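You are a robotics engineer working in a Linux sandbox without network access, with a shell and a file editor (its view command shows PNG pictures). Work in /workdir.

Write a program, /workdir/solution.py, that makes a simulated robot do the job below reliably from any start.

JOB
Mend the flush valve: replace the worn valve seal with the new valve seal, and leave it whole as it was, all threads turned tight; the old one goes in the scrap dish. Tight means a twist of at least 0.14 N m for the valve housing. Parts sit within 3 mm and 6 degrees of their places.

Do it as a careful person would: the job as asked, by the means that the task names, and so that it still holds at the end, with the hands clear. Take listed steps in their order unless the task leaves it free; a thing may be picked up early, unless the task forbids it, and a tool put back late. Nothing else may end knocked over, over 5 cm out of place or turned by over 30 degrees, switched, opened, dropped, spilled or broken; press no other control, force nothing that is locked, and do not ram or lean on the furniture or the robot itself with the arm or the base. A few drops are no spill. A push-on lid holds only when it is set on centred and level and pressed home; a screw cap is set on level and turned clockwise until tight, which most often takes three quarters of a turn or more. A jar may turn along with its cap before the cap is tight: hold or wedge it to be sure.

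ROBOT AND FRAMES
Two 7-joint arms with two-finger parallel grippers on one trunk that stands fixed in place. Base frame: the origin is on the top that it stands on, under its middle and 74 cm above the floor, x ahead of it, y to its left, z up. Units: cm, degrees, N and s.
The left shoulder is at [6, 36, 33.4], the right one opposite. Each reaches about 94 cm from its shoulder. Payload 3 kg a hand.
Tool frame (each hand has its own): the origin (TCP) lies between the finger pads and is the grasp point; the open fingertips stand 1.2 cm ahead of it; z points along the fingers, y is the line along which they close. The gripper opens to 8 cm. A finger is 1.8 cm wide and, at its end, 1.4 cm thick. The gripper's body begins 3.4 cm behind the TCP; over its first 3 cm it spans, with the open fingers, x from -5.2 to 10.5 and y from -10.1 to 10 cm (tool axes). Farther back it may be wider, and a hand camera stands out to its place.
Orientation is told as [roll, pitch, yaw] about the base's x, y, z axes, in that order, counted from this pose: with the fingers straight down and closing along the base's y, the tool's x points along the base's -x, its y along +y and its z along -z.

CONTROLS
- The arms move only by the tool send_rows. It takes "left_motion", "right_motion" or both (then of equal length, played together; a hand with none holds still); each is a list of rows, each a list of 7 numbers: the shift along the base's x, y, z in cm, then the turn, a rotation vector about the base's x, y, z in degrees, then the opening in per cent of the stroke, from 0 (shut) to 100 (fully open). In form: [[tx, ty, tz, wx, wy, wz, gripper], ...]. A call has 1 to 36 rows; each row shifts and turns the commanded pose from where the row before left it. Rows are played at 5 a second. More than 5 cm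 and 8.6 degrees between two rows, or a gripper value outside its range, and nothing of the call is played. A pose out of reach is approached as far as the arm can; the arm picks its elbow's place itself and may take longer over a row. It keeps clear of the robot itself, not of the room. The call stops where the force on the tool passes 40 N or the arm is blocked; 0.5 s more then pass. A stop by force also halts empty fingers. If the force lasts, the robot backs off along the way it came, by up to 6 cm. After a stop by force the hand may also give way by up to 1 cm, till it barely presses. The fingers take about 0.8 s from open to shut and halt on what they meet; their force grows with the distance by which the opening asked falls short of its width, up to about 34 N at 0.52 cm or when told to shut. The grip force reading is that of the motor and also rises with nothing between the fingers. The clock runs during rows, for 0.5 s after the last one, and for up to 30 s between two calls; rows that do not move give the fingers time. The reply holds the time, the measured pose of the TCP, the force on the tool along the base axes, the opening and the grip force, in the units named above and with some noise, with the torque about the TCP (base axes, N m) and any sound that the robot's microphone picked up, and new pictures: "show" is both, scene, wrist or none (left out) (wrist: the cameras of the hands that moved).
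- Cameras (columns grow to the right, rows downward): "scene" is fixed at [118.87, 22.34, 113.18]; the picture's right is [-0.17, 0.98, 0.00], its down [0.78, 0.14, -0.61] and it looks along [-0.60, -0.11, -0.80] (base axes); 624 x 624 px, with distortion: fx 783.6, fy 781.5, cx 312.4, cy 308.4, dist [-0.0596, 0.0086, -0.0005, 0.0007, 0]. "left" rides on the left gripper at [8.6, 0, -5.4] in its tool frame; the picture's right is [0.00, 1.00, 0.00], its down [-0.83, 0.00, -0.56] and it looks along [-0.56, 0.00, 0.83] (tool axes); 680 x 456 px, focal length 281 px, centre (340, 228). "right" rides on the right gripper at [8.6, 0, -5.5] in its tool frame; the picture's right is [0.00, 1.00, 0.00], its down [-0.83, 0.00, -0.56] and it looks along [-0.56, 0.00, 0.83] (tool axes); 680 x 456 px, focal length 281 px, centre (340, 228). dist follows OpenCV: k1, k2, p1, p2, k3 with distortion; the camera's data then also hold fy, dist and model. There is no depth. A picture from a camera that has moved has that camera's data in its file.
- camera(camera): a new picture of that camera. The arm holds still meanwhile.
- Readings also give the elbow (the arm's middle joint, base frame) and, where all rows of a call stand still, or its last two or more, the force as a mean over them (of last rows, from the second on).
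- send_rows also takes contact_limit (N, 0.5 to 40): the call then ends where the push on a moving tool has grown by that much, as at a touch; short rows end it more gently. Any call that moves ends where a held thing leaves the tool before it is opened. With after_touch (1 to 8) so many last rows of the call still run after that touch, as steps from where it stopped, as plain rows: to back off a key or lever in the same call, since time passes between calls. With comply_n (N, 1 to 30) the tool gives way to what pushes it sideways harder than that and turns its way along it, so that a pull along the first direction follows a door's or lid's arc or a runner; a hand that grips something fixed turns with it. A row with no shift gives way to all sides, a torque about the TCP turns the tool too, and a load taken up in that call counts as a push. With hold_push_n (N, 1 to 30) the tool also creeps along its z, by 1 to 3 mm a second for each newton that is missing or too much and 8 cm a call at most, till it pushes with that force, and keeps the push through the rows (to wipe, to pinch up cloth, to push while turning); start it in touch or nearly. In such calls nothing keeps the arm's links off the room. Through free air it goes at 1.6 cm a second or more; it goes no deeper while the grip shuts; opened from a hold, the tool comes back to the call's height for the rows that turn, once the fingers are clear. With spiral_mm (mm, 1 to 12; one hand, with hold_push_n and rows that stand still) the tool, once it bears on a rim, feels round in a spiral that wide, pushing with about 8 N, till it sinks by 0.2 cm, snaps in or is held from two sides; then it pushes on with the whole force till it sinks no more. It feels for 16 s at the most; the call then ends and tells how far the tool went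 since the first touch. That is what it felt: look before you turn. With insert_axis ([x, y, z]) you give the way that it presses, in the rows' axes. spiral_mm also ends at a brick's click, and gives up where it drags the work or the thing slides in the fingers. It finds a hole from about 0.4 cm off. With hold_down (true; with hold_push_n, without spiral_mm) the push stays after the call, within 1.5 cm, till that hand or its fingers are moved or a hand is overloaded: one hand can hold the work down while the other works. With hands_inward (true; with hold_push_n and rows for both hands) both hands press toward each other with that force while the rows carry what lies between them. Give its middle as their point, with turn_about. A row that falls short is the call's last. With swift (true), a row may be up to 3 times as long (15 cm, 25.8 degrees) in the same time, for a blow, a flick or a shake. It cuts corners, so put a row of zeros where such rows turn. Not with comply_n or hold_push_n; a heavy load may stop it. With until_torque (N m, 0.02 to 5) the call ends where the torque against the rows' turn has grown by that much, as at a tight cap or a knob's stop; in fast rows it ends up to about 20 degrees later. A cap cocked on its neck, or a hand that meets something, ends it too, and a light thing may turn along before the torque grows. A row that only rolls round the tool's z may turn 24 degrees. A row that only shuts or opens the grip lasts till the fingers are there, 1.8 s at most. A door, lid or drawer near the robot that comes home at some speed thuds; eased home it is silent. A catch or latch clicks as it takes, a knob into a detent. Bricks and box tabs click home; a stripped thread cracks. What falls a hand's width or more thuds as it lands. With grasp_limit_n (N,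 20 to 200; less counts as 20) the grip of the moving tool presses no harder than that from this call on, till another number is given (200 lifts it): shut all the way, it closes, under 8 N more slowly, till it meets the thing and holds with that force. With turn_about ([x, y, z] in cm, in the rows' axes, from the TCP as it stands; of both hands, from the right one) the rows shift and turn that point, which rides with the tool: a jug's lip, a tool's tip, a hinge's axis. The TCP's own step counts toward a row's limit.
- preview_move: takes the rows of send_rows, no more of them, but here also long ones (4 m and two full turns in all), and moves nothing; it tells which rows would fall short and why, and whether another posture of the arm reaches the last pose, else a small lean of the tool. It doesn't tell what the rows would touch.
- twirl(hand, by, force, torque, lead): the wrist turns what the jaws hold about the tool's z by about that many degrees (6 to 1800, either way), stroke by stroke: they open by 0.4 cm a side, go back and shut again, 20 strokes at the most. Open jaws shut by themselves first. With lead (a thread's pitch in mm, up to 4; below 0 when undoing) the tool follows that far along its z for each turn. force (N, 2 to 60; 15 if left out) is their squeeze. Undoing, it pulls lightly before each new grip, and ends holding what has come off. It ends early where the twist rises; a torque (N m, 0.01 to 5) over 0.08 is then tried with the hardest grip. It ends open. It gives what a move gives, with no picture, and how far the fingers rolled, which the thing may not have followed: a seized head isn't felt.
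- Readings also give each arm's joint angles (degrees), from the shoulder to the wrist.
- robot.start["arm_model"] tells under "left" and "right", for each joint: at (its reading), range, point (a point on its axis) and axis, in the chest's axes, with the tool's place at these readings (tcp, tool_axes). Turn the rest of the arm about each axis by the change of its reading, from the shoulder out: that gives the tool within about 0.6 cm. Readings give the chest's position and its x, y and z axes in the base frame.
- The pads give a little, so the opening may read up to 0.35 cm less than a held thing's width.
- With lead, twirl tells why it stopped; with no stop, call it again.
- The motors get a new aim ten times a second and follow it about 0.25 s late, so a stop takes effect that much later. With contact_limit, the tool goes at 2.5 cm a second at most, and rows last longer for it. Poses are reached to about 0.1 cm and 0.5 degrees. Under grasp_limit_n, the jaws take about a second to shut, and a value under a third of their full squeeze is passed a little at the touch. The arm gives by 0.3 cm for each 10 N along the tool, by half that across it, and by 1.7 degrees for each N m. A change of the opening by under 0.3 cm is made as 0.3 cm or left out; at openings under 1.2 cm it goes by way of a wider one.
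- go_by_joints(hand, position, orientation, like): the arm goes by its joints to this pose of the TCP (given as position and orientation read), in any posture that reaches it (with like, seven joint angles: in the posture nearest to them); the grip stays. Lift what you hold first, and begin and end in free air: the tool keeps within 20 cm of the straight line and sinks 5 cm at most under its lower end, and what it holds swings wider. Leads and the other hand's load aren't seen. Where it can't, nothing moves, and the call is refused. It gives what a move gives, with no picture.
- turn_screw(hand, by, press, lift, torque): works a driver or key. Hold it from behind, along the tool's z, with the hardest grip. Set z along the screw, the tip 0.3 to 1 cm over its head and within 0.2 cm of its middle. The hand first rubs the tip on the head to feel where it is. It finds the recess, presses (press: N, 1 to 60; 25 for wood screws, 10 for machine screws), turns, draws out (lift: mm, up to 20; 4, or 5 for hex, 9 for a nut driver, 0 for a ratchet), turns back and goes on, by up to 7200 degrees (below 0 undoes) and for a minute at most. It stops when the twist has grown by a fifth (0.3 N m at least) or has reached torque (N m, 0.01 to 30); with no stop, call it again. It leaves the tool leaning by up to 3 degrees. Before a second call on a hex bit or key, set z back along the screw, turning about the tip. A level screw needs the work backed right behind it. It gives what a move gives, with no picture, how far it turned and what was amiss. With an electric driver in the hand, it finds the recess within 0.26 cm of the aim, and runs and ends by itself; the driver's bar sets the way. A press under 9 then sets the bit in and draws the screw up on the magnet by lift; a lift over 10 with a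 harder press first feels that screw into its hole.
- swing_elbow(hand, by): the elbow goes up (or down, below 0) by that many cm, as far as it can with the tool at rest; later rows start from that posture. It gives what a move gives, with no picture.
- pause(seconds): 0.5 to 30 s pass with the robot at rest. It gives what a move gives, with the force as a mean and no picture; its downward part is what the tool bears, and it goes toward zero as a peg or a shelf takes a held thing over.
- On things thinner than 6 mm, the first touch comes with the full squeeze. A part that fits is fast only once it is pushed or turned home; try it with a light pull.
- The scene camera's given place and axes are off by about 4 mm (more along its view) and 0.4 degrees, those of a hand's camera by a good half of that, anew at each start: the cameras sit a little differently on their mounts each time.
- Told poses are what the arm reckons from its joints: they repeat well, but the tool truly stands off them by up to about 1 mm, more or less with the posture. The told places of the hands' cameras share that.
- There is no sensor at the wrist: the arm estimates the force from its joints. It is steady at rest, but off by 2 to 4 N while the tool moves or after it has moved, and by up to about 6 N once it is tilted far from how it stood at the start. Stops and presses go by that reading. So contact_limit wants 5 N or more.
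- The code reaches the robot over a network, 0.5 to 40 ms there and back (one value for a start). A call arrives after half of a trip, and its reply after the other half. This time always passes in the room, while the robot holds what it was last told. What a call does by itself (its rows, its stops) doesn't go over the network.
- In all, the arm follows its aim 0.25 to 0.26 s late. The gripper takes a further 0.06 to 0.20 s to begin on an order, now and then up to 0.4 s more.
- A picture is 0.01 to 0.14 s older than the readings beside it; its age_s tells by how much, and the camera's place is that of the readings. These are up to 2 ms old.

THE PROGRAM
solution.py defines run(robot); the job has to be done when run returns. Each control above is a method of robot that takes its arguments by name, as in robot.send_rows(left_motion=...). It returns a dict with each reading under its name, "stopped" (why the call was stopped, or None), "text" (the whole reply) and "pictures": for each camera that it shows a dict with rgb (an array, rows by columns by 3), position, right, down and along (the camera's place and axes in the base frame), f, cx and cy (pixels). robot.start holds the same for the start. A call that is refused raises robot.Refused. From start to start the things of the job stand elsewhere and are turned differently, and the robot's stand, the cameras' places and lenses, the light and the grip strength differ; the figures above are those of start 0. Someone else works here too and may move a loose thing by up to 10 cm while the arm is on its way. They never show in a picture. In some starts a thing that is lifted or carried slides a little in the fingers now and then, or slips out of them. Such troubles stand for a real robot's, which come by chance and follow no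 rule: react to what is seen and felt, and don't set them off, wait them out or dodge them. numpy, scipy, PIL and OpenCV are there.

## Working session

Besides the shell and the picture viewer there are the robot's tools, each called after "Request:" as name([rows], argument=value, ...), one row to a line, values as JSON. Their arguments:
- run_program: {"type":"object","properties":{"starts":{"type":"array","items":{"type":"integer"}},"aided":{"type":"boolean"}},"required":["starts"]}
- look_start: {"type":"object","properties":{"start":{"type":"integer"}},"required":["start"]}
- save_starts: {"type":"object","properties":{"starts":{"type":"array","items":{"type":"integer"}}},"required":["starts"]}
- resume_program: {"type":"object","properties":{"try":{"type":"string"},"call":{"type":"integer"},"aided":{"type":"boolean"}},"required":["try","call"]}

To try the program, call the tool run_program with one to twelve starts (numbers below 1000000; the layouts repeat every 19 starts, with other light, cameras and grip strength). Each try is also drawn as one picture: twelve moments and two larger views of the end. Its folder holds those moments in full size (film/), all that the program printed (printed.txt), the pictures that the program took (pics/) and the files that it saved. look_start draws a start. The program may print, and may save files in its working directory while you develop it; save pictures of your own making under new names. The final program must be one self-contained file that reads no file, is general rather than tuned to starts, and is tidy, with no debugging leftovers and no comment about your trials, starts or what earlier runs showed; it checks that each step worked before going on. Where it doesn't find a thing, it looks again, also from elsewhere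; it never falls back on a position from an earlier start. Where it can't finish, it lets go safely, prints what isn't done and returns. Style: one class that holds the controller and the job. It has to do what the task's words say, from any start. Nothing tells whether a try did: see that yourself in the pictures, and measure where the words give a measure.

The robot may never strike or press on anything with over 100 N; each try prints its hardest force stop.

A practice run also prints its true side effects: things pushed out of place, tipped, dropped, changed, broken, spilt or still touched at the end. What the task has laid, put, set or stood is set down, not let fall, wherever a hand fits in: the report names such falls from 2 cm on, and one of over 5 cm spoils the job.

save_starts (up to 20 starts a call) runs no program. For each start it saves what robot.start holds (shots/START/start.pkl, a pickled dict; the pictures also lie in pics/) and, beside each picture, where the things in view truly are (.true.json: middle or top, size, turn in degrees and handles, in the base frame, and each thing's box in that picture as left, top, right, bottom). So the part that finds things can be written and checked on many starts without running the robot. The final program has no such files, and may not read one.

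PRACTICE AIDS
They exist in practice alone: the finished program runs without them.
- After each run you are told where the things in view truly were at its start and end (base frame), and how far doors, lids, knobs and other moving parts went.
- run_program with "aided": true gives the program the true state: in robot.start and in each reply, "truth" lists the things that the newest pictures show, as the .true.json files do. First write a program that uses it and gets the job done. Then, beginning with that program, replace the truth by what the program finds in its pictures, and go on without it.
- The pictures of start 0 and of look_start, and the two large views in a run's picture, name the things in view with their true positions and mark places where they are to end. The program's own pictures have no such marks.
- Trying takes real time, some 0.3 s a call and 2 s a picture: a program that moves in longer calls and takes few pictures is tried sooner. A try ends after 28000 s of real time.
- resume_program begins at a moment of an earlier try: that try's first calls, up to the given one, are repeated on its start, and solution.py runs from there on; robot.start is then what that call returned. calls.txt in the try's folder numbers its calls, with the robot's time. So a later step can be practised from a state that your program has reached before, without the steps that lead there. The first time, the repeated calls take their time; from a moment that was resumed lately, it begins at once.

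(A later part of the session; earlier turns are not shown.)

```bash
cd /workdir && cat src/g_hand.py src/i_run.py src/z_run.py
```

```text
    # ------------------------------------------------------------------ handling

    def hover(self, name, plan):
        """Bring a hand over a thing by a plan, which is made anew while the thing is found moved."""
        for _ in range(8):
            option = plan()
            if option is None:
                break
            self.rest(OTHER[option["hand"]])
            if self.gets_to(option) and self.look(option["hand"], name) < 1.2:
                return option
        raise RuntimeError(f"no hand gets to work at the {name}")

    def expect(self, hand, kind):
        """See by the opening that the fingers are shut on a thing of this kind."""
        if kind == "button" and self.width(hand) < 1:
            self.lose(hand, kind)
        if abs(self.width(hand) - GRIPS[kind][1]) > (0.65 if "seal" in kind else 0.4):
            raise RuntimeError(f"the {hand} hand has missed the {kind}")

    def close_on(self, hand, kind):
        self.jaws(hand, 0)
        self.expect(hand, kind)

    def grasp(self, option, name, kind, seat=0.0):
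        """Come down from above on a thing, or on a part that sits that high on it, and grip it."""
        hand, (azimuth, lean) = option["hand"], stance(option["path"][0])
        grip_height, width, height = GRIPS[kind]
        self.jaws(hand, width + 2.2)
        over = max(self.place(name)[2] + seat + height, ROD_TIP * (name == "valve")) + 3
        self.move(hand, lifted_to(grip_pose(kind, self.place(name), azimuth, lean), over), 2)
        self.confirm(hand, name)
        goal = grip_pose(kind, self.place(name) + UP * seat, azimuth, lean)
        self.move(hand, lifted_to(goal, over - 1), 1)
        self.creep(hand, shifted(goal, UP * 0.6))
        self.feel(hand, goal, 7, 0.2)
        self.jaws(hand, 0)
        for _ in range(3):
            if self.width(hand) > width + 0.55:  # the fingertips have caught what it sits on
                self.jaws(hand, width + 2.2)
                self.nudge(hand, 0.15)
                self.jaws(hand, 0)
        self.expect(hand, kind)

    def take(self, hand, name, pose):
        """Note that the hand has a thing, which stands in this pose, between its fingers."""
        self.loads[hand] = dict(name=name, grip=np.linalg.inv(self.pose(hand)) @ pose,
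                                width=self.width(hand), slide=np.zeros(3))
        if name not in ("valve", "worn seal"):
            self.learn_load(self.snap(hand))

    def pick(self, name, plan):
        """Lift a loose thing; tells with which hand."""
        option = self.hover(name, plan)
        hand = option["hand"]
        self.grasp(option, name, self.grip_kind(name))
        self.take(hand, name, self.things[name])
        del self.things[name]
        self.move(hand, shifted(self.aim[hand], UP * 12), 2)
        return hand

    def fetch(self, part, plan):
        """Have a part in a hand; one that lies where the plan finds no way is first moved."""
        if not self.carrying(part) and plan() is None:
            self.park(self.pick(part, lambda: self.lift_option(part)))
        return self.carrying(part) or self.pick(part, plan)

    def carrying(self, name):
        return next((hand for hand in HANDS if self.loads[hand] and self.loads[hand]["name"] == name), None)

    def put_options(self, hand, target, turns=AZIMUTHS, lift=12, skip=()):
        """Ways for the hand to bring what it carries down to the target, turned by any of these."""
        to_tool = np.linalg.inv(self.loads[hand]["grip"])
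        paths = [down_to(turned(target, turn) @ to_tool, lift) for turn in turns]
        return self.either_hand(paths, (hand,), skip=skip)

    def tool_over(self, hand, foot):
        """The hand's pose that has its load upright on this place, turned as it is now."""
        grip = self.loads[hand]["grip"]
        return make_pose(foot, spin(UP, yaw_of(self.aim[hand] @ grip))) @ np.linalg.inv(grip)

    def let_go(self, hand):
        self.bear(hand, 0)
        self.jaws(hand, max(self.width(hand), GRIPS[self.loads[hand]["name"]][1]) + 1.6)
        self.loads[hand] = None
        self.aim[hand] = self.pose(hand)

    def set_down(self, hand, foot):
        """Stand what the hand carries on the place below it, and see that it stands."""
        load = self.loads[hand]
        self.check_load(self.snap(hand))
        goal = self.tool_over(hand, foot)
        self.move(hand, shifted(goal, UP * 3), 2)
        if not (self.feel(hand, shifted(goal, UP), 8, 0.45) or self.feel(hand, shifted(goal, -2 * UP), 5)):
            raise RuntimeError(f"nothing bears the {load['name']}")
        self.things[load["name"]] = make_pose(foot, spin(UP, yaw_of(self.pose(hand) @ load["grip"])))
        self.let_go(hand)
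        self.move(hand, shifted(self.aim[hand], UP * 12), 2)
        self.look(hand, load["name"])

    def park(self, hand):
        """Stand what the hand carries where it is least in the way of what is still to do."""
        name, valve = self.loads[hand]["name"], self.place("valve")
        needed = min(self.elbow_room(valve), 2) - 0.5
        spots = [(self.effort(options[0]) + rank / 20, target, options)
                 for rank, target in enumerate(self.free_spots(name, valve, 13, (hand,))[:70])
                 if (options := self.put_options(hand, target, AZIMUTHS[::2]))]
        rated = []
        for _, target, options in sorted(spots, key=lambda spot: spot[0]):
            self.things[name] = target
            onward = self.onward_option(name)
            spare = min(self.elbow_room(valve), needed) - (3 * max(0.6 - onward["margin"], 0) if onward else 20)
            spare -= 20 * ("seal" in self.things and self.lift_option("seal") is None)
            del self.things[name]
            rated.append((spare, target, options))
            if spare >= needed:
                break
        if not rated:
            raise RuntimeError(f"there is no place for the {name}")
        _, target, options = max(rated, key=lambda spot: spot[0])
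        self.travel(options)
        self.set_down(hand, target[:3, 3])

    def withdraw(self, hand):
        """Take a hand up and out from between the things, letting go of all but its load."""
        self.aim[hand] = self.pose(hand)
        azimuth, lean = stance(self.aim[hand])
        away = self.things.get("valve", np.eye(4))[:3, 3] - self.aim[hand][:3, 3]
        if not self.loads[hand] and self.opening[hand] == 0:
            self.bear(hand, 0)
            self.jaws(hand, 8 if lean < 70 and np.hypot(*away[:2]) < 3 else self.width(hand) + 1.6)
        if lean > 70 and self.aim[hand][2, 3] < 16:
            back = max(12 - away @ heading(azimuth), 0)
            self.move(hand, shifted(self.aim[hand], -heading(azimuth) * back), 1.5)
        foot = self.aim[hand] @ (self.loads[hand]["grip"] if self.loads[hand] else np.eye(4))
        if foot[2, 3] < 17:
            self.move(hand, shifted(self.aim[hand], UP * (19 - foot[2, 3])), 1.5)

    # ------------------------------------------------------------------ running the job

    def attempt(self, action, *arguments):
        """Do something; tells whether it worked, and prints why if it did not."""
        try:
            action(*arguments)
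        except (RuntimeError, self.robot.Refused) as setback:
            print(f"Setback: {setback}")
            return False
        return True

    def recover(self):
        """Take the hands clear, look for whatever they have lost, and free them for a new grip."""
        for hand in sorted(HANDS, key=lambda hand: stance(self.pose(hand))[1] < 70):
            self.withdraw(hand)
        while self.lost:
            hand, name = self.lost[0]
            self.rest(OTHER[hand])
            self.hunt(hand, name, self.place(name))
            del self.lost[0]
        for part in SEATS:
            self.put_aside(part)

    def carry_out(self, step):
        for _ in range(7):
            if self.attempt(step):
                return True
            if not any(self.attempt(self.recover) for _ in range(3)):
                break
        return False

    def work(self):
        steps = self.steps()
        for done, (_, step) in enumerate(steps):
            if not self.carry_out(step):
                if self.carrying("valve"):
                    self.attempt(self.shift_valve, self.home, False)
                self.attempt(self.clear_hands)
                print("Not done: " + "; ".join(title for title, _ in steps[done:]) + ".")
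                return
        print("The flush valve is mended.")


def run(robot):
    ValveJob(robot).work()
```

```bash
cd /workdir && cat src/h_job.py
```

```text
    # ------------------------------------------------------------------ the steps of the job

    def survey(self):
        """Look over the table with both hands, find the things and map the rest."""
        for hand in HANDS:
            self.move(hand, lifted_to(self.aim[hand], 44))
        self.rest("left")
        views = []
        for shift in ((0, 0, 0), (8, 10, 4), (-6, 16, 0)):
            for hand in ("right", "left"):
                own = []
                for lookout in LOOKOUTS:
                    self.goes_to(hand, hand_pose(on_side(hand, np.add(lookout, shift)), AZIMUTHS, 34))
                    own.append(self.snap(hand))
                self.rest(hand)
                self.calibrate(hand, own)
                views += own
            missing = [name for name in ("valve", "seal", "dish") if not self.spot(views, name, (35, 0), 55)]
            if not missing:
                self.things["tray"], self.home = self.things["seal"], self.things["valve"]
                return self.chart(views)
        raise RuntimeError(f"the {missing[0]} is nowhere to be seen")

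    def shift_valve(self, target, keep_yaw):
        if not self.carrying("valve"):
            self.pick("valve", lambda: self.carry_option("valve", target, LEANS, keep_yaw))
        hand = self.carrying("valve")
        options = self.put_options(hand, target, (0,) if keep_yaw else AZIMUTHS)
        self.travel(options + self.put_options(hand, target, (-8, 8, -16, 16)))
        self.set_down(hand, target[:3, 3])

    def make_room(self):
        """Move the valve if the hands cannot work on it where it stands, and it can be lifted."""
        carried = self.carrying("valve")
        if not carried and (any(self.loads.values()) or "housing" in self.stack and self.screwed < 200):
            return
        here = -1.0 if carried else self.elbow_room(self.place("valve"))
        sites = []
        for target in self.free_spots("valve", (42, 0), 16)[:40] if here < 0.5 else ():
            margin = self.elbow_room(target[:3, 3])
            if margin > here + 1 and (carried or self.carry_option("valve", target, LEANS)):
                sites.append((margin, target))
                if margin > 2.5:
                    break
        if sites:
            self.shift_valve(max(sites, key=lambda site: site[0])[1], False)
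        elif carried:
            self.shift_valve(self.home, True)

    def over_valve(self, plan):
        """Bring a hand over the valve by the first of the options that a plan gives."""
        def best():
            self.make_room()
            return first(plan())

        return self.hover("valve", best)

    def meet(self, part):
        """Bring the hand that is to hold the valve near it while a part is pulled off.

        Tells that hand, its azimuth, and the balls of its arm along the way that it is to go.
        """
        hold = self.over_valve(lambda: self.pairing(part, self.place("valve")))
        holder = hold["hand"]
        trace, _ = self.follow(holder, self.joints(holder)[None], hold["path"][None])
        return holder, AZIMUTHS[hold["number"]], self.balls(holder, trace[0])

    def join(self, hand, part, azimuth, other):
        """Bring the pulling hand over a part, clear of the holding arm; tells its option."""
        paths = self.partner_paths(part, self.place("valve"), azimuth)
        return self.travel(self.options(hand, paths, other, skip=("valve",), close_work=True))

    def hold_valve(self, hand, azimuth, kind, height):
        """From behind the valve, grip its housing or its rod with a level hand."""
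        self.jaws(hand, GRIPS[kind][1] + 2)
        self.move(hand, holder_poses(self.place("valve"), azimuth, height)[1], 2)
        if kind == "housing":
            self.confirm(hand, "valve")
        goal = holder_poses(self.place("valve"), azimuth, height)[2]
        self.move(hand, shifted(goal, -4.5 * heading(azimuth)), 2)
        self.creep(hand, goal)
        self.close_on(hand, kind)

    def leave_rod(self, hand, azimuth):
        self.jaws(hand, 1.6)
        self.move(hand, holder_poses(self.place("valve"), azimuth, self.aim[hand][2, 3])[1], 1.5)

    def pull_button(self):
        """One hand holds the housing down while the other pulls the button off."""
        if "button" in self.stack:
            holder, azimuth, _ = self.meet("button")
            self.hold_valve(holder, azimuth, "housing", 7)
            hand = OTHER[holder]
            pull = self.join(hand, "button", azimuth, self.standing(holder))
            self.grasp(pull, "valve", "button", SEATS["button"])
            seated = shifted(self.things["valve"], UP * SEATS["button"])
            grip = np.linalg.inv(self.pose(hand)) @ seated
            self.nudge(hand, 4.5, 0.15)
            self.expect(hand, "button")
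            self.aim[hand] = self.pose(hand)
            self.take(hand, "button", self.aim[hand] @ grip)
            del self.stack["button"]
            self.withdraw(hand)
            self.withdraw(holder)
        self.put_aside("button")

    def put_aside(self, part):
        hand = self.carrying(part)
        if hand:
            self.rest(OTHER[hand])
            self.park(hand)

    def stroke(self, hand, degrees, push, rate):
        """Turn the gripped housing while pressing the valve on the table, and follow the thread.

        Tells how far the base has turned along, which it does once the twist beats its friction.
        """
        start, before = self.aim[hand], self.things["valve"]
        self.bear(hand, push)
        goal = turned(self.aim[hand], degrees)
        stopped = self.send(hand, line(self.aim[hand], goal, turn_step=rate), until_torque=0.7)
        if stopped and "torque" not in stopped:
            raise RuntimeError(f"the {hand} hand was stopped in a turn: {stopped}")
        went = turn_between(start, self.aim[hand])[2]
        self.bear(hand, 0)
        self.jaws(hand, 8)
        centred = self.look(hand, "valve") < 0.5  # then the fingers will draw it back to their axis
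        along = wrapped(yaw_of(self.things["valve"]) - yaw_of(before) - went / 2, 180) + went / 2
        axis = before if centred else self.things["valve"]
        self.things["valve"] = make_pose(axis[:3, 3], turned(before, along)[:3, :3])
        self.screwed = max(self.screwed + along - went, -360)
        self.stack["housing"] = SEATS["housing"] + 0.6 * np.clip(1 - self.screwed / THREAD, 0, 1)
        return along

    def regrip(self, hand, azimuth):
        """Turn the open hand round the housing to this azimuth, and grip again."""
        self.aim[hand] = self.pose(hand)
        goal = grip_pose("housing", self.place("valve") + UP * self.stack["housing"], azimuth)
        self.glide(hand, line(self.aim[hand], goal, turn_step=20))
        self.move(hand, goal)
        self.close_on(hand, "housing")

    def unscrew_housing(self):
        """Turn the housing off, pressing the valve on the table so that it does not turn along."""
        if "housing" in self.stack:
            option = self.over_valve(lambda: self.twist_options(self.place("valve")))
            hand, azimuth = option["hand"], stance(option["path"][0])[0]
            self.grasp(option, "valve", "housing", self.stack["housing"])
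            for count in range(16):
                if self.screwed > THREAD - 20:
                    self.stroke(hand, 40, 33 if count else 24, 5)
                else:
                    self.stroke(hand, STROKE, 8, 16)
                self.regrip(hand, azimuth)
                if self.screwed < -30:
                    self.take(hand, "housing", shifted(self.things["valve"], UP * self.stack["housing"]))
                    if not self.valve_follows(hand, 1.5):
                        break
                    self.loads[hand] = None
                    self.nudge(hand, -1.5)
                    self.screwed = 100
            else:
                raise RuntimeError("the housing does not come off")
            del self.stack["housing"]
            self.move(hand, shifted(self.aim[hand], UP * 14), 1)
        self.put_aside("housing")

    def lift_plunger(self):
        """Draw the plunger, with the float on it, off the rod."""
        if "plunger" in self.stack:
            option = self.over_valve(lambda: self.grip_options("plunger", self.goal_of("plunger")))
            hand = option["hand"]
            self.grasp(option, "valve", "plunger", SEATS["plunger"])
            self.take(hand, "plunger", self.goal_of("plunger"))
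            del self.stack["plunger"]
            self.move(hand, shifted(self.aim[hand], UP * 13), 1)
        self.put_aside("plunger")

    def press_seal(self, option, height, force):
        """Press a seal down the rod with the fingertips, which sets it level; tells where it got."""
        hand, (azimuth, lean) = option["hand"], stance(option["path"][0])
        over_foot = GRIPS["seal"][2] + np.dot((FINGERTIPS, 0.95), heading(lean)[:2])
        pose = grip_pose("seal", self.place("valve"), azimuth, lean)
        self.jaws(hand, 1.5)
        for z in (ROD_TIP + 1.6, ROD_TIP + 0.4):
            self.move(hand, lifted_to(pose, z + over_foot), 2)
        self.feel(hand, lifted_to(pose, height + over_foot), force, 0.2)
        self.bear(hand, 0)
        reached = self.pose(hand)[2, 3] - over_foot
        self.withdraw(hand)
        return reached

    def draw_seal(self, hand, height):
        """Draw the gripped worn seal up the rod to this height, allowing for how both arms give."""
        over_foot = self.pose(hand)[2, 3] - self.stack["worn seal"]
        self.stack["worn seal"] = height
        for _ in range(5):
            short = height + over_foot - self.push(hand) / HOLD_STIFFNESS - self.pose(hand)[2, 3]
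            if short < 0.2:
                break
            self.nudge(hand, short, 0.2)
        self.bear(hand, 0)
        self.stack["worn seal"] = self.pose(hand)[2, 3] - over_foot
        self.expect(hand, "worn seal")
        if self.stack["worn seal"] < height - 0.6:
            raise RuntimeError("the worn seal does not come up the rod")

    def pull_worn_seal(self):
        """Draw the worn seal up the rod, which the other hand holds first above and then below it."""
        if "worn seal" not in self.stack:
            return
        holder, azimuth, swept = self.meet("worn seal")
        hand, seat = OTHER[holder], SEATS["worn seal"]
        pull = self.join(hand, "worn seal", azimuth, swept)
        self.confirm(hand, "valve")
        if self.stack["worn seal"] != seat:
            reached = self.press_seal(pull, seat - 1.8, 30)
            if reached < seat - 0.7:
                self.lose(hand, "worn seal")
            self.stack["worn seal"] = max(reached, seat)
        self.grasp(pull, "valve", "worn seal", self.stack["worn seal"])
        self.hold_valve(holder, azimuth, "base", ROD_TIP - 0.9)
        self.draw_seal(hand, seat + 1.8)
        self.jaws(hand, self.width(hand) + 0.8)
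        self.aim[hand] = self.pose(hand)
        deeper = lifted_to(self.aim[hand], self.stack["worn seal"] + 0.75)
        self.move(hand, deeper, 0.25)  # clear of the seat, the pads can take more of it
        self.close_on(hand, "worn seal")
        grip = np.linalg.inv(self.pose(hand)) @ shifted(self.things["valve"], UP * self.stack["worn seal"])
        self.draw_seal(hand, 9.2)
        self.leave_rod(holder, azimuth)
        self.hold_valve(holder, azimuth, "base", 7)
        self.draw_seal(hand, ROD_TIP + 2.5)
        self.aim[hand] = self.pose(hand)
        self.take(hand, "worn seal", self.aim[hand] @ grip)
        del self.stack["worn seal"]
        self.withdraw(hand)
        self.withdraw(holder)

    def scrap_worn_seal(self):
        """Lay the worn seal in the dish, by way of the table if that hand cannot get there."""
        def plan():
            return self.handiest(self.put_options(hand, self.goal_of("worn seal"), skip=("dish",)))

        hand = self.carrying("worn seal")
        if hand:
            self.rest(OTHER[hand])
            if not plan():
                self.park(hand)
        hand = self.fetch("worn seal", lambda: self.onward_option("worn seal"))
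        self.hover("dish", plan)
        azimuth, lean = stance(self.aim[hand])
        self.set_down(hand, self.goal_of("worn seal")[:3, 3] - heading(azimuth) * lean / 45)
        if np.linalg.norm((self.place("worn seal") - self.place("dish"))[:2]) > 3.5:
            raise RuntimeError("the worn seal is not in the dish")

    def bring(self, part, turn=None):
        """Carry a part to over the rod, if need be at a given turn; tells the hand."""
        def seated():
            return turned(self.goal_of(part), turn or 0)

        def pick_plan():
            return self.carry_option(part, seated(), keep_yaw=turn is not None) or self.carry_option(part, seated())

        def put_plan():
            ways = [self.put_options(hand, seated(), turns, 18 - SEATS[part], ("valve",))
                    for turns in ((AZIMUTHS,) if turn is None else ((0,), AZIMUTHS))]
            return self.handiest(first(filter(None, ways)) or [])

        self.make_room()
        hand = self.fetch(part, pick_plan)
        self.hover("valve", put_plan)
        return hand

    def near_tip(self, hand, shift=0.0):
        """Bring the load down to just over the tip of the rod, provided that it still sits well."""
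        load = self.loads[hand]
        if np.linalg.norm(load["slide"]) + abs(self.width(hand) - load["width"]) > 0.35:
            raise RuntimeError(f"the {load['name']} has slid in the fingers")
        for height in (1.4, 0.8, 0.4):
            self.move(hand, self.tool_over(hand, self.place("valve") + shift + UP * (ROD_TIP + height)), 0.5)

    def foot_height(self, hand):
        return (self.pose(hand) @ self.loads[hand]["grip"])[2, 3]

    def sink(self, hand, height, limit, step=0.15):
        """Lower the load's foot to this height, unless it takes too much; tells where it got."""
        drop = self.foot_height(hand) - height
        self.feel(hand, shifted(self.aim[hand], -UP * drop), limit, step)
        self.nudge(hand, 0)
        return self.foot_height(hand)

    def thread_on(self, hand, height, force):
        """Get the load over the tip of the rod down to this height, feeling round if it catches."""
        if self.sink(hand, height - force / 2 / STIFFNESS, force) < height + 0.4:
            return
        self.bear(hand, 2)
        self.send(hand, self.aim[hand][None].repeat(3, 0), hold_push_n=force, spiral_mm=5)
        self.aim[hand] = self.pose(hand)
        if self.foot_height(hand) > height + 0.4 and self.sink(hand, height - 0.5, force) > height + 0.4:
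            raise RuntimeError(f"the {self.loads[hand]['name']} does not go on the rod")

    def tap(self, hand, force):
        """Ease off and press the load down again with about this force."""
        eased = lifted_to(self.aim[hand], self.pose(hand)[2, 3] + 0.2)
        self.send(hand, np.array([eased] * 2))
        self.nudge(hand, -0.2 - force / STIFFNESS, 0.2)

    def find_hole(self, hand):
        """Touch the seal on the rod, spot after spot, till the tip is in its hole; tells the rim's height.

        Rubber drags the loose valve, so the seal is lifted between the spots. The first is well off
        the hole. Where the hand gets lower than there, light taps draw the valve in under it.
        """
        side, rim = self.aim[hand][:3, 1], 0.0
        for shift in (0.8 * side, 0 * side, *0.35 * heading(AZIMUTHS[::4]), *0.65 * heading(AZIMUTHS[2::4])):
            self.near_tip(hand, shift)
            self.sink(hand, ROD_TIP - 0.8, 6)
            rim = max(rim, self.pose(hand)[2, 3])
            for _ in range(5):
                if 0.04 < rim - self.pose(hand)[2, 3] < 0.2:
                    self.tap(hand, 7)
            if rim - self.pose(hand)[2, 3] >= 0.2:
                return rim
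            self.move(hand, lifted_to(self.aim[hand], rim + 1))
            self.confirm(hand, "valve")
        raise RuntimeError("the hole of the seal is not to be found")

    def start_seal(self, hand):
        """Press the seal on the tip of the rod with growing force, and make sure that it is on."""
        rim = self.find_hole(hand)
        for force in range(7, 32, 3):
            if self.pose(hand)[2, 3] > rim - 1.1:
                self.tap(hand, force)
        self.bear(hand, 0)
        self.look(hand, "valve")
        off = (self.pose(hand) @ self.loads[hand]["grip"])[:2, 3] - self.place("valve")[:2]
        depth = rim - self.pose(hand)[2, 3]
        if depth < 0.9 or np.linalg.norm(off) > 0.6:
            self.pull_test(hand)
        self.leave_on(hand, ROD_TIP - depth)

    def pull_test(self, hand):
        """Make sure that the load holds on the rod, by lifting the valve with it."""
        if not self.valve_follows(hand, 1.2):
            raise RuntimeError(f"the {self.loads[hand]['name']} does not hold on the rod")
        self.nudge(hand, -1.2)

    def leave_on(self, hand, height):
        """Let go of the load at this height on the valve, and see that it stays there."""
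        part = self.loads[hand]["name"]
        self.stack[part] = height
        self.let_go(hand)
        self.withdraw(hand)
        self.look(hand, "valve")
        if not self.shows(hand, part):
            self.lose(hand, part)

    def fit_seal(self):
        """Start the new seal on the rod, and press it some way down."""
        if "seal" not in self.stack:
            self.start_seal(self.bring("seal"))
        option = self.over_valve(lambda: self.grip_options("valve", self.things["valve"]))
        self.stack["seal"] = self.press_seal(option, 9, 30)
        if self.stack["seal"] > 10.8:
            raise RuntimeError("the seal does not slide down the rod")

    def fit_plunger(self):
        if "plunger" not in self.stack:
            hand = self.bring("plunger")
            self.near_tip(hand)
            self.thread_on(hand, 12.9, 7)
            self.sink(hand, SEATS["plunger"] - 0.2, 24, 0.25)
            self.bear(hand, 26)
            self.bear(hand, 3)
            self.check_load(self.snap(hand))
            self.stack["seal"] = self.foot_height(hand) - GRIPS["seal"][2]
            if self.stack["seal"] > SEATS["seal"] + 0.35:
                raise RuntimeError("the seal has not gone home")
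            self.stack["seal"] = SEATS["seal"]
            self.leave_on(hand, SEATS["plunger"])

    def set_housing_on(self):
        if "housing" not in self.stack:
            hand = self.bring("housing")
            self.near_tip(hand)
            self.sink(hand, 5.0, 9, 0.45)
            if self.sink(hand, 1.8, 8) > 3.3:
                raise RuntimeError("the housing does not go down on its thread")
            self.screwed = 0
            self.leave_on(hand, SEATS["housing"] + 0.6)

    def tighten_housing(self):
        """Turn the housing on till the base turns along, which under this push takes some 0.35 N m."""
        option = self.over_valve(lambda: self.twist_options(self.place("valve")))
        hand, azimuth = option["hand"], stance(option["path"][-1])[0]
        self.grasp(option, "valve", "housing", self.stack["housing"])
        self.jaws(hand, 8)
        for _ in range(20):
            self.regrip(hand, azimuth)
            degrees = np.clip(THREAD - 10 - self.screwed, 30, STROKE)
            if self.stroke(hand, -degrees, 22, degrees / 8) < -6 and self.screwed > THREAD - 150:
                self.stack["housing"] = SEATS["housing"]
                return self.withdraw(hand)
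        raise RuntimeError("the housing does not get tight")

    def fit_button(self):
        """Press the button on until it snaps, or holds when it is pulled."""
        hand = self.bring("button", 0)
        self.near_tip(hand)
        self.thread_on(hand, SEATS["button"] + 0.5, 9)
        self.heard = ""
        self.sink(hand, SEATS["button"] - 2, 30, 0.1)
        self.bear(hand, 0)
        if "snap" not in self.heard:
            self.pull_test(hand)
        self.leave_on(hand, SEATS["button"])

    def return_valve(self):
        """Stand the valve back as it stood, if the work has moved or turned it."""
        if "valve" in self.things:
            off = np.linalg.inv(self.home) @ self.things["valve"]
            if np.linalg.norm(off[:2, 3]) < 3 and abs(yaw_of(off)) < 18:
                return
        self.shift_valve(self.home, True)

    def clear_hands(self):
        for hand in HANDS:
            self.withdraw(hand)
        for hand in HANDS:
            self.rest(hand)

    def steps(self):
        return [("look over the table", self.survey),
                ("pull the button off", self.pull_button),
                ("unscrew the housing", self.unscrew_housing),
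                ("lift the plunger off", self.lift_plunger),
                ("pull the worn seal off", self.pull_worn_seal),
                ("lay the worn seal in the scrap dish", self.scrap_worn_seal),
                ("put the new seal on", self.fit_seal),
                ("push the seal home with the plunger", self.fit_plunger),
                ("set the housing on", self.set_housing_on),
                ("turn the housing tight", self.tighten_housing),
                ("press the button on", self.fit_button),
                ("stand the valve back in its place", self.return_valve),
                ("take the hands clear", self.clear_hands)]
```

```bash
cd /workdir && cat src/a_view.py; cat dev/d1.py dev/x1.py; cat tmp/ed.py tmp/out.sh tmp/vw.py
```

```text
def project(view, points):
    """Pixel columns and rows of points; those behind the camera fall far outside."""
    local = (points - view["camera"][:3, 3]) @ view["camera"][:3, :3]
    depth = local[..., 2:]
    pixels = view["f"] * local[..., :2] / np.maximum(depth, 0.5) + view["centre"]
    return np.where(depth > 0.5, pixels, -1e4)


def lookup(image, pixels, outside=0.0):
    flat = pixels.reshape(-1, 2).T[::-1]
    return ndimage.map_coordinates(image, flat, order=1, cval=outside).reshape(pixels.shape[:-1])


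def tints(rgb):
    """Log red/green, green/blue and brightness, counted from those of the table's wood."""
    logs = np.log(cv2.GaussianBlur(rgb.astype(np.float32), (0, 0), 0.7) + 6)
    tint = logs @ np.array([[1, 0, 0.5], [-1, 1, 0.3], [0, -1, 0.2]], np.float32)
    sample = tint[::2, ::2].reshape(-1, 3)
    counts, reds, yellows = np.histogram2d(sample[:, 0], sample[:, 1], 40, [(0, 0.4), (0.1, 0.5)])
    counts = ndimage.gaussian_filter(counts, 1.5) * np.exp(15 * yellows[:-1])
    red, yellow = np.unravel_index(counts.argmax(), counts.shape)
    wood = np.abs(sample[:, :2] - (reds[red], yellows[yellow])).max(1) < 0.05
    return tint - np.median(sample[wood] if wood.any() else sample, axis=0)


def likeness(view, colour):
    """How like the colour each pixel is, from 0 to 1; "plain" is all but thin dark lines."""
    if colour not in view and colour == "plain":
        lines = cv2.morphologyEx(view["tint"][..., 2], cv2.MORPH_BLACKHAT, np.ones((9, 9), np.uint8))
        view[colour] = 1 - np.minimum(lines / 0.35, 1)
    elif colour not in view:
        middle, spread = np.array(COLOURS[colour], np.float32)
        view[colour] = 1 / (1 + (((np.maximum(view["tint"], -1.3) - middle) / spread) ** 2).sum(2) ** 2)
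    return view[colour]


def placed(pose, points):
    return points @ pose[:3, :3].T + pose[:3, 3]


def body(*rings, stretch=(0.0, 0.0)):
    """The corners of a round body from its rings (radius, height), stretched to a rounded box."""
    around = heading(np.arange(5.0, 360.0, 10.0))
    return np.concatenate([radius * around + np.sign(around) * (*stretch, 0) + z * UP for radius, z in rings])


def box(xs, ys, zs):
    return np.array(list(itertools.product(xs, ys, zs)))


def finger_solids(width):
    """The pads and the fingers behind them, in the tool frame."""
    pad = box((-0.95, 0.95), (0, 0.86), (-0.45, 0.95))
    link = np.vstack([box((-0.95, 0.95), (0.86, 1.3), (-0.45, 0.95)), box((-1.1, 1.1), (1.5, 2.5), (-3.4, -2))])
    return [(corners + SIDEWAYS * width / 2) * (1, side, 1) for corners in (pad, link) for side in (1, -1)]


def cover(mask, view, points):
    pixels = project(view, points)
    if pixels.min() > -1e4:
        cv2.fillConvexPoly(mask, cv2.convexHull(np.round(pixels).astype(np.int32)), 1)


def outlines(view, solids, pose):
    """For each coloured solid: the points of its outline that are in sight, and their ways out.

    Solids come top first, so that each may hide those that follow.
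    """
    hidden = view["hidden"].copy()
    for colour, corners in solids:
        pixels = project(view, placed(pose, corners))
        if colour and pixels.min() > -1e4:
            order = cv2.convexHull(pixels.astype(np.float32), returnPoints=False)[:, 0]
            order = np.append(order, order[0])
            sides = np.diff(pixels[order], axis=0)
            lengths = np.linalg.norm(sides, axis=1) + 1e-9
            along = np.append(0, np.cumsum(lengths))
            side, part = np.divmod(np.interp((np.arange(OUTLINE_POINTS) + 0.5) / OUTLINE_POINTS,
                                             along / along[-1], np.arange(len(along))), 1)
            side, part = side.astype(int), part[:, None]
            points = (1 - part) * corners[order[side]] + part * corners[order[side + 1]]
            normals = sides[side, ::-1] * (1, -1) / lengths[side, None]
            spots = project(view, placed(pose, points))[:, None] + normals[:, None] * [[-3], [0], [3]]
            seen = lookup(hidden, spots, 1).max(1) == 0
            yield colour, points[seen], normals[seen]
        cover(hidden, view, placed(pose, corners))


def small_motion(change):
    """A shift and a turn; a unit of turn moves what is 5 cm from the axis by 1 cm."""
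    return make_pose(change[..., :3], Rotation.from_rotvec(change[..., 3:] / 5).as_matrix())


def fit(views, solids, pose, freedoms, reach=1.5):
    """Draw a model onto its outline in the pictures, moving it only in the ways given."""
    nudges = small_motion(0.01 * np.asarray(freedoms, float))
    steps = np.linspace(-2, 2, 21)
    middles = (steps[1:] + steps[:-1]) / 2
    for span in np.append(np.geomspace(reach, 0.1, 7), [0.1] * 3):
        system, pull = np.eye(len(nudges)) * 0.3, np.zeros(len(nudges))
        for view in views:
            scale = view["f"] / np.linalg.norm(pose[:3, 3] - view["camera"][:3, 3])
            radius = max(span * scale, 1.6)
            for colour, points, normals in outlines(view, solids, pose):
                pixels = project(view, placed(pose, points))
                across = pixels[:, None] + radius * steps[:, None] * normals[:, None]
                drops = np.maximum(-np.diff(lookup(likeness(view, colour), across, np.nan)), 0)
                drops = np.nan_to_num(drops) * np.exp(-middles ** 2 / 2)
                weights = drops.sum(1)
                offsets = radius * (drops @ middles) / (weights + 1e-6)
                rates = np.array([((project(view, placed(pose @ nudge, points)) - pixels) * normals).sum(1)
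                                  for nudge in nudges]) / 0.01
                system += (rates * weights ** 2 / radius ** 2) @ rates.T
                pull += (rates * weights ** 2 / radius ** 2) @ offsets
        pose = pose @ small_motion(np.linalg.solve(system, pull) @ freedoms)
    return pose


def match(view, solids, pose):
    """How clearly the outline of each colour shows where the model has it, from 0 to 1."""
    contrasts = {colour: [] for colour, _ in solids if colour}
    for colour, points, normals in outlines(view, solids, pose):
        pixels, image = project(view, placed(pose, points)), likeness(view, colour)
        contrasts[colour].extend(lookup(image, pixels - 3 * normals) - lookup(image, pixels + 3 * normals))
    return {colour: np.sum(values) / max(len(values), OUTLINE_POINTS / 3) for colour, values in contrasts.items()}


def clearness(views, solids, pose):
    return np.mean([list(match(view, solids, pose).values()) for view in views])


def search(views, solids, guess, radius):
    """The pose in which an upright model best shows within a radius of a guess, and how well."""
    offsets = np.arange(-radius, radius + 0.1, 0.8)
    grid = guess[:3, 3] + box(offsets, offsets, (0,))
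    shares = np.zeros((len(views), len(grid)))
    coloured = [(colour, corners) for colour, corners in solids if colour]
    for (share, view), (colour, corners) in itertools.product(zip(shares, views), coloured):
        inner = corners.mean(0) + (corners[::7] - corners.mean(0)) * (0.5, 0.5, 0.7)
        image = likeness(view, colour) * (view["hidden"] == 0)
        share += lookup(image, project(view, grid[:, None] + inner)).mean(1) / len(coloured)
    scores = ndimage.gaussian_filter(np.sort(shares, 0)[-2:].mean(0).reshape(len(offsets), -1), 1.2)
    peaks = np.flatnonzero((scores == ndimage.maximum_filter(scores, 5)) & (scores > 0.5 * scores.max()))
    angular = any(np.ptp(np.hypot(*corners[:36, :2].T)) > 0.1 for _, corners in solids)
    freedoms = ON_TABLE[:2 + angular]
    seeds = [(views[-2:], guess)]
    for peak in peaks[np.argsort(-scores.ravel()[peaks])][:5]:
        best = [views[i] for i in np.argsort(-shares[:, peak])[:2]]
        seeds += [(best, make_pose(grid[peak], spin(UP, yaw))) for yaw in (0, 45, 90, 135)[:1 + 3 * angular]]
    fits = [(best, fit(best, solids, pose, freedoms)) for best, pose in seeds]
    best, pose = max(fits, key=lambda found: clearness(found[0], solids, found[1]))
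    pose = fit(best, solids, pose, freedoms, 0.7)
    return pose, clearness(best, solids, pose)

import pickle, time, glob, traceback
np.set_printoptions(precision=2,suppress=True,linewidth=200)
_log=open('log.txt','w'); _print=print
def print(*a): _print(*a,file=_log,flush=True)
TRUE={"valve":"valve base","seal":"new valve seal","worn seal":"worn valve seal","plunger":"valve plunger","housing":"valve housing","button":"flush button","dish":"scrap dish"}
class Proxy:
    def __init__(s,robot): s.r=robot; s.start=robot.start; s.Refused=robot.Refused; s.n=0; s.truth={}; s.upd(robot.start)
    def upd(s,r):
        for t in (r.get('truth') or []):
            if t['name'] not in s.truth or 'foot_top_z' in t: s.truth[t['name']]=t
    def __getattr__(s,k):
        def f(**a):
            try: r=getattr(s.r,k)(**a)
            except s.Refused as e: print('  REFUSED',k,str(e)[:200]); raise
            s.n+=1; s.upd(r)
            if k!='camera':
                h='left' if 'left_motion' in a or a.get('hand')=='left' else 'right'
                ex=' '.join(l for l in r['text'].split('\n') if not l.startswith(("left_","right_","chest","clock","left joints","right joints","stops so","head pan")))
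                o={x:(np.round(y).astype(int).tolist() if x=='like' else y) for x,y in a.items() if not x.endswith(('motion','position','orientation','hand'))}
                print(f"   .{s.n} {r['clock']:.0f}s {h[0]} {len(a.get(h+'_motion',[]))} {o or ''} p{r[h+'_position']} o{r[h+'_orientation']} f{r[h+'_force']} tz{r[h+'_ft_torque'][2]} w{r[h+'_gripper_width']} {ex[:260]}")
            return r
        return f
class Dev(ValveJob):
    def tr(s,name):
        t=s.robot.truth.get(TRUE.get(name))
        if not t or 'foot_top_z' not in t: return None
        return np.array([*t['centre'][:2],t['foot_top_z'][0]]),t['yaw'],t['tilt']
    def snap(s,hand):
        v=super().snap(hand)
        pickle.dump(dict({k:x for k,x in v.items() if k!='tint'},truth=dict(s.robot.truth),things=dict(s.things),stack=dict(s.stack),loads=pickle.loads(pickle.dumps(s.loads)),width=s.width(hand)),open(f'v{s.robot.n:03d}.pkl','wb'))
        return v
    def spot(s,views,name,around,radius):
        ok=super().spot(views,name,around,radius)
        t=s.tr(name)
        if ok: print(f'  spot#{s.robot.n}',name,radius,s.place(name),round(yaw_of(s.things[name]),1),*(('err',s.place(name)-t[0],'yaw',t[1],'tilt',t[2]) if t else ()))
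        else: print(f'  spot#{s.robot.n}',name,radius,'NOT FOUND',t)
        return ok
    def showload(s,view,tag):
        l=s.loads[view['hand']]; p=view['tool']@l['grip']; t=s.tr(l['name'])
        print(f'  {tag}#{s.robot.n}',l['name'],p[:3,3],'up',p[:2,2],*(('err',p[:3,3]-t[0],'yaw',round(yaw_of(p)),t[1],'tilt',t[2]) if t else ()))
    def learn_load(s,view): super().learn_load(view); s.showload(view,'learn')
    def check_load(s,view): super().check_load(view); s.showload(view,'check')
    def stroke(s,h,d,p,r):
        a=super().stroke(h,d,p,r); print('  stroke',d,p,'along',round(a,1),'screwed',round(s.screwed),'housing',s.tr('housing')); return a
    def change_posture(s,o):
        print('  POSTURE',o['hand'],s.joints(o['hand']),'->',np.round(o['trace'][0])); r=super().change_posture(o); print("  ->",s.joints(o["hand"]),r); return r
    def key(s,r): return (r['clock'],*r['left_joint angles'],*r['right_joint angles'])
    def save(s,k):
        pickle.dump((s.key(s.reading),k,s.robot.n,s.robot.truth,{a:b for a,b in s.__dict__.items() if a not in('robot','reading')}),open(f'state_{k}.pkl','wb'))
        pickle.dump(dict(s.__dict__,robot=None,reading={a:b for a,b in s.reading.items() if a!='pictures'}),open(f'full_{k}.pkl','wb'))
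    def recover(s):
        pickle.dump(dict(s.__dict__,robot=None,reading={a:b for a,b in s.reading.items() if a!='pictures'}),open(f'full_r{s.robot.n}.pkl','wb')); super().recover()
def run(robot):
    p=Proxy(robot); first=0
    if robot.start['clock']>0:
        j=Dev.__new__(Dev); j.robot=p; j.reading=dict(robot.start); best=None
        for f in sorted(glob.glob('/workdir/runs/*/state_*.pkl'))[::-1][:150]:
            d=pickle.load(open(f,'rb')); e=np.abs(np.subtract(d[0],j.key(robot.start)))[1:].max()+.1*abs(d[0][0]-robot.start['clock'])
            if best is None or e<best[0]: best=(e,f,d)
        print('resume',best[:2]); _,first,p.n,p.truth,state=best[2]; j.lost=[]; j.shunned=[]; j.dice=np.random.default_rng(0); j.__dict__.update(state)
    else: j=Dev(p)
    if 'main' in globals(): return main(j)
    for k,(title,step) in enumerate(j.steps()):
        if k<first: continue
        j.save(k); print('STEP',k,title,'call',p.n,'t',j.reading['clock'])
        try: ok=j.carry_out(step)
        except Exception:
            print(traceback.format_exc()); _print(traceback.format_exc()[-300:]); ok=False
        if not ok: _print('FAILED',title); print('FAILED',title); break
    for c in ('scene','left','right'): p.camera(camera=c)
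    print('END',*[(n,*j.tr(n)) for n in TRUE if j.tr(n)])
def main(j):
    r=j.robot; j.opening['right']=0; j.opening['left']=0
    j.things['valve']=make_pose((40.23,-4.96,0),spin(UP,25)); j.loads={'left':None,'right':None}
    j.aim={h:j.pose(h) for h in HANDS}
    def tr(t):
        j.snap('right'); r.camera(camera='scene'); print('    TRUE',t,j.tr('valve'))
    tr(0)
    j.jaws('right',7.17); tr('open')
    for k in range(6):
        j.move('right',shifted(j.aim['right'],-2*heading(120)),1.5); tr(k)
    j.move('right',shifted(j.aim['right'],UP*5),1.5); tr('up')
def rep(p,a,b,n=1):
    p='/workdir/'+(p if '/' in p else 'src/'+p+'.py'); s=open(p).read()
    assert s.count(a)>=1,('missing',p,a[:60])
    assert n!=1 or s.count(a)==1,('twice',p,a[:60])
    open(p,'w').write(s.replace(a,b))
def redo(p,name,b):
    """replace a whole function/method"""
    import re
    p='/workdir/'+(p if '/' in p else 'src/'+p+'.py'); s=open(p).read()
    m=re.search(r'^( *)def '+name+r'\(.*?(?=^\1?(?:def |class |# -----)|^[A-Z_]+ = |\Z)',s,re.S|re.M); assert m,name
    ind=m.group(1); start=m.start()
    lines=s[start:].split('\n'); k=1
    while k<len(lines) and (not lines[k].strip() or lines[k].startswith(ind+' ')): k+=1
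    while not lines[k-1].strip(): k-=1
    new=s[:start]+(b.strip('\n')+'\n' if b.strip() else '')+'\n'.join(lines[k+(0 if b.strip() else 1):])
    open(p,'w').write(new)
#!/bin/bash
# out.sh run_dir_name [from step] [all]
d=/workdir/runs/$1; f=$d/log.txt
awk -v s="STEP ${2:-0} " 'index($0,s)==1{p=1} p' $f | grep -v "^  File\|^    [a-z~^ ]\|^Traceback" | { if [ -n "$3" ]; then cat; else grep -v "^   \.[0-9]"; fi; } | sed 's/stopped in row \([0-9]*\).*got/STOP\1/; s/, /,/g; s/  */ /g' | cut -c1-${W:-200}; tail -1 $d/calls.txt
import sys,pickle,cv2,numpy as np
# vw.py out cols run:n[:x0,y0,x1,y1] ...
ims=[]
for a in sys.argv[3:]:
    p=a.split(':'); v=pickle.load(open(f'runs/{p[0]}/v{int(p[1]):03d}.pkl','rb')); im=v['rgb'][:,:,::-1]
    if len(p)>2:
        x0,y0,x1,y1=map(int,p[2].split(',')); im=im[y0:y1,x0:x1]
    im=cv2.resize(im,(600,int(600*im.shape[0]/im.shape[1])),interpolation=cv2.INTER_CUBIC).copy()
    cv2.putText(im,a,(5,15),0,.5,(0,255,0),1); ims.append(im)
c=int(sys.argv[2]); H=max(i.shape[0] for i in ims)
ims=[np.pad(i,((0,H-i.shape[0]),(0,0),(0,0))) for i in ims]
while len(ims)%c: ims.append(ims[0]*0)
cv2.imwrite(sys.argv[1],np.vstack([np.hstack(ims[i:i+c]) for i in range(0,len(ims),c)]))
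```

```bash
cd /workdir && ls runs/039_start42 runs/039_start42/* | head -60; cat runs/039_start42/log.txt | cut -c1-260
```

```text
runs/039_start42/calls.txt
runs/039_start42/film.png
runs/039_start42/log.txt
runs/039_start42/printed.txt
runs/039_start42/solution.py
runs/039_start42/v001.pkl
runs/039_start42/v004.pkl
runs/039_start42/v007.pkl
runs/039_start42/v010.pkl
runs/039_start42/v013.pkl
runs/039_start42/v016.pkl
runs/039_start42/v019.pkl
runs/039_start42/v022.pkl
runs/039_start42/v025.pkl

runs/039_start42:
calls.txt
film
film.png
log.txt
pics
printed.txt
solution.py
v001.pkl
v004.pkl
v007.pkl
v010.pkl
v013.pkl
v016.pkl
v019.pkl
v022.pkl
v025.pkl

runs/039_start42/film:
00_0s.png
01_14s.png
02_29s.png
03_36s.png
04_48s.png
05_65s.png
06_77s.png
07_79s.png
08_81s.png
09_83s.png
10_85s.png
11_86s.png

runs/039_start42/pics:
046_left.json
046_left.png
047_right.json
047_right.png
048_scene.json
048_scene.png
050_right.json
050_right.png
051_scene.json
051_scene.png
053_right.json
053_right.png
resume (np.float64(76.92999999999999), '/workdir/runs/038_start54/state_0.pkl')
    TRUE 0 (array([40.2, -4.9,  0. ]), 25.0, 0)
   .3 78s r 2  p[40.04, -4.68, 7.06] o[-43.5, 90.0, -103.6] f[-0.2, -2.4, 2.4] tz-0.22 w7.17 
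    TRUE open (array([40.9, -4.6,  0. ]), 28.0, 0)
   .6 79s r 3  p[41.0, -6.42, 7.05] o[-50.9, 90.0, -111.0] f[0.7, -3.0, 2.5] tz-0.31 w7.17 
    TRUE 0 (array([41.8, -6.2,  0. ]), 23.0, 0)
   .9 80s r 3  p[42.03, -8.15, 7.09] o[-54.5, 90.0, -114.6] f[0.9, -0.6, 0.5] tz-0.07 w7.17 
    TRUE 1 (array([42.8, -7.8,  0. ]), 21.0, 0)
   .12 81s r 3  p[43.03, -9.9, 7.08] o[-53.4, 90.0, -113.5] f[-0.8, -2.5, 1.8] tz-0.35 w7.17 
    TRUE 2 (array([43.8, -9.5,  0. ]), 20.0, 0)
   .15 82s r 3  p[43.98, -11.61, 7.06] o[-62.4, 90.0, -122.5] f[-1.2, -1.3, 3.3] tz-0.19 w7.17 
    TRUE 3 (array([ 44.8, -11.2,   0. ]), 20.0, 0)
   .18 84s r 3  p[45.01, -13.37, 7.06] o[-60.1, 90.0, -120.2] f[0.0, -1.1, 2.7] tz-0.21 w7.17 
    TRUE 4 (array([ 45.7, -13. ,   0. ]), 20.0, 0)
   .21 85s r 3  p[46.02, -15.17, 7.05] o[-58.6, 90.0, -118.7] f[1.5, -2.8, 4.1] tz-0.13 w7.17 
    TRUE 5 (array([ 46.8, -14.8,   0. ]), 20.0, 0)
   .24 86s r 5  p[46.04, -15.12, 12.03] o[-55.5, 89.9, -115.5] f[0.4, -2.4, -1.0] tz-0.4 w7.17 
    TRUE up (array([ 47. , -15.2,   5. ]), 31.0, 0)
```

```bash
cd /workdir && python tmp/vw.py tmp/o.png 3 039_start42:1 039_start42:4 039_start42:7 039_start42:22 039_start42:25 && W=220 tmp/out.sh 038_start42 1 all | head -50
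```

```text
STEP 1 pull the button off call 17 t 35.7
 .18 43s r 21 p[46.19,-15.36,22.06] o[-132.4,90.0,168.0] f[1.4,-0.8,2.5] tz0.0 w7.99 
 spot#19 valve 2 [39.89 -4.57 0. ] 25.3 err [-0.31 0.33 0. ] yaw 25.0 tilt 0
 .20 44s r 2 p[46.19,-15.37,22.05] o[-127.0,90.0,173.4] f[1.3,-0.8,2.6] tz0.0 w7.62 
 .21 47s r 9 p[45.89,-14.98,7.07] o[-175.2,89.9,124.8] f[1.3,-1.1,2.2] tz0.12 w7.62 
 spot#22 valve 2 [39.79 -4.38 0. ] 26.8 err [-0.41 0.52 0. ] yaw 25.0 tilt 0
 .23 48s r 5 p[42.2,-8.65,6.92] o[-169.7,89.9,130.4] f[0.7,-2.4,2.0] tz-0.07 w7.62 
 .24 51s r 12 {'contact_limit': 8} p[39.99,-4.64,7.08] o[-27.1,89.8,-87.1] f[0.3,-1.0,1.6] tz-0.13 w7.62 
 .25 53s r 2 p[40.0,-4.66,7.08] o[-35.0,89.8,-95.0] f[0.2,-0.8,1.6] tz-0.12 w5.58 
 .26 60s l 29 p[39.8,-4.41,22.35] o[0.3,-0.1,-99.9] f[-0.5,-1.8,0.2] tz0.07 w7.99 
 .27 61s l 2 p[39.8,-4.41,22.35] o[0.3,-0.1,-99.9] f[-0.5,-1.9,0.3] tz0.06 w6.29 
 .28 62s l 4 p[39.83,-4.38,17.27] o[-0.4,0.1,-99.9] f[-0.3,0.1,0.0] tz0.11 w6.29 
 spot#29 valve 2 [40.23 -4.96 0. ] 24.8 err [ 0.03 -0.06 0. ] yaw 25.0 tilt 0
 .30 63s l 3 p[40.18,-4.91,16.33] o[0.3,0.0,-99.9] f[-1.9,-2.0,1.3] tz0.08 w6.29 
 .31 65s l 6 {'contact_limit': 8} p[40.24,-5.01,14.48] o[-0.2,0.1,-100.2] f[0.1,0.4,-0.8] tz-0.03 w6.29 
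 .32 66s l 4 {'contact_limit': 7} p[40.26,-5.02,13.88] o[-0.2,0.1,-100.2] f[0.1,1.0,0.4] tz-0.08 w6.29 
 .33 68s l 2 p[40.21,-4.97,13.77] o[-0.2,0.1,-99.9] f[-0.5,0.8,0.0] tz-0.12 w4.11 
 .34 76s l 33 p[40.25,-4.95,18.42] o[0.0,0.0,-100.0] f[-0.7,-0.7,-0.3] tz-0.13 w4.11 heard: pop
 learn#35 button [40.23 -4.92 17.05] up [-0. 0.] err [ 0.03 -0.02 -0.05] yaw 25 25.0 tilt 0
 .36 78s r 2 p[40.02,-4.66,7.08] o[-40.9,90.0,-100.9] f[0.0,-2.4,2.9] tz-0.22 w7.17 
 .37 80s r 10 p[46.3,-15.38,7.06] o[-58.1,90.0,-118.2] f[1.4,-1.5,0.7] tz-0.11 w7.17 
 .38 82s r 9 p[46.23,-15.35,18.91] o[-56.0,89.9,-116.1] f[-0.4,-1.6,-1.1] tz-0.16 w7.17 
 .39 88s r 22 p[24.99,-65.96,46.17] o[0.0,-0.1,-29.8] f[1.0,1.0,-0.2] tz0.01 w7.17 heard: thud
 .40 93s l 13 p[54.02,8.93,13.4] o[-0.2,0.0,-64.7] f[-1.8,1.0,0.7] tz-0.14 w4.11 
 check#41 button [53.98 8.94 12.02] up [-0. 0.] err [-0.02 -0.06 -0.08] yaw 60 60.0 tilt 0
 .42 95s l 6 p[54.07,9.06,4.37] o[-0.2,0.0,-64.7] f[0.6,0.6,0.4] tz0.03 w4.11 
 .43 96s l 5 {'contact_limit': 8} p[53.98,9.02,2.36] o[-0.2,0.0,-64.6] f[-0.5,-0.2,-1.2] tz-0.04 w4.11 
 .44 99s l 20 {'contact_limit': 5} p[54.02,8.91,1.3] o[-0.2,0.0,-64.7] f[-0.5,-0.5,1.1] tz-0.09 w4.11 STOP10
 .45 100s l 2 p[54.0,8.96,1.3] o[-0.2,0.3,-64.7] f[-2.3,0.0,0.1] tz-0.02 w5.75 
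 .46 102s l 7 p[53.97,9.0,13.27] o[-0.2,0.3,-64.6] f[-0.8,-2.4,-1.8] tz-0.04 w5.75 
 spot#47 button 2 [54. 9. 0.] 60.0 err [ 0.1 -0. 0. ] yaw 60.0 tilt 0
STEP 2 unscrew the housing call 47 t 101.9
 .48 105s l 10 p[40.22,-5.0,27.63] o[0.1,-0.1,-60.3] f[-0.7,1.4,-1.5] tz-0.12 w5.75 
 spot#49 valve 2 NOT FOUND (array([ 29.2,-56.8,-74. ]),145.0,0)
 spot#49 valve 14 NOT FOUND (array([ 29.2,-56.8,-74. ]),145.0,0)
 .50 108s l 13 p[40.27,-5.01,34.08] o[0.1,34.2,-119.7] f[1.6,-0.7,-1.8] tz0.11 w5.75 
 spot#51 valve 23 NOT FOUND (array([ 29.2,-56.8,-74. ]),145.0,0)
 .52 111s l 8 p[55.26,-4.85,33.98] o[-0.1,33.8,-149.7] f[-1.1,-0.9,1.6] tz0.05 w5.75 
 spot#53 valve 31 NOT FOUND (array([ 29.2,-56.8,-74. ]),145.0,0)
 .54 114s l 9 p[40.16,9.99,33.95] o[0.3,34.1,-105.0] f[0.3,-1.1,-0.6] tz-0.02 w5.75 
 spot#55 valve 39 NOT FOUND (array([ 29.2,-56.8,-74. ]),145.0,0)
 .56 117s l 13 p[40.25,-19.97,34.05] o[0.0,34.0,179.7] f[-0.4,-0.6,0.1] tz-0.02 w5.75 
 spot#57 valve 47 NOT FOUND (array([ 29.2,-56.8,-74. ]),145.0,0)
 .58 120s l 8 p[28.27,-5.0,33.97] o[-0.3,34.1,179.9] f[0.6,-0.5,-0.7] tz-0.1 w5.75 
 spot#59 valve 55 NOT FOUND (array([ 29.2,-56.8,-74. ]),145.0,0)
Setback: the valve is nowhere to be seen
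 .60 123s l 8 p[40.24,-4.91,27.6] o[-0.1,-0.3,-179.8] f[-1.8,-2.0,-0.2] tz0.03 w5.75 
 spot#61 valve 2 NOT FOUND (array([ 29.2,-56.8,-74. ]),145.0,0)
 spot#61 valve 14 NOT FOUND (array([ 29.2,-56.8,-74. ]),145.0,0)
 .62 126s l 10 p[40.22,-5.05,44.03] o[0.0,34.3,150.1] f[-1.5,-0.2,-1.2] tz0.04 w5.75 
```

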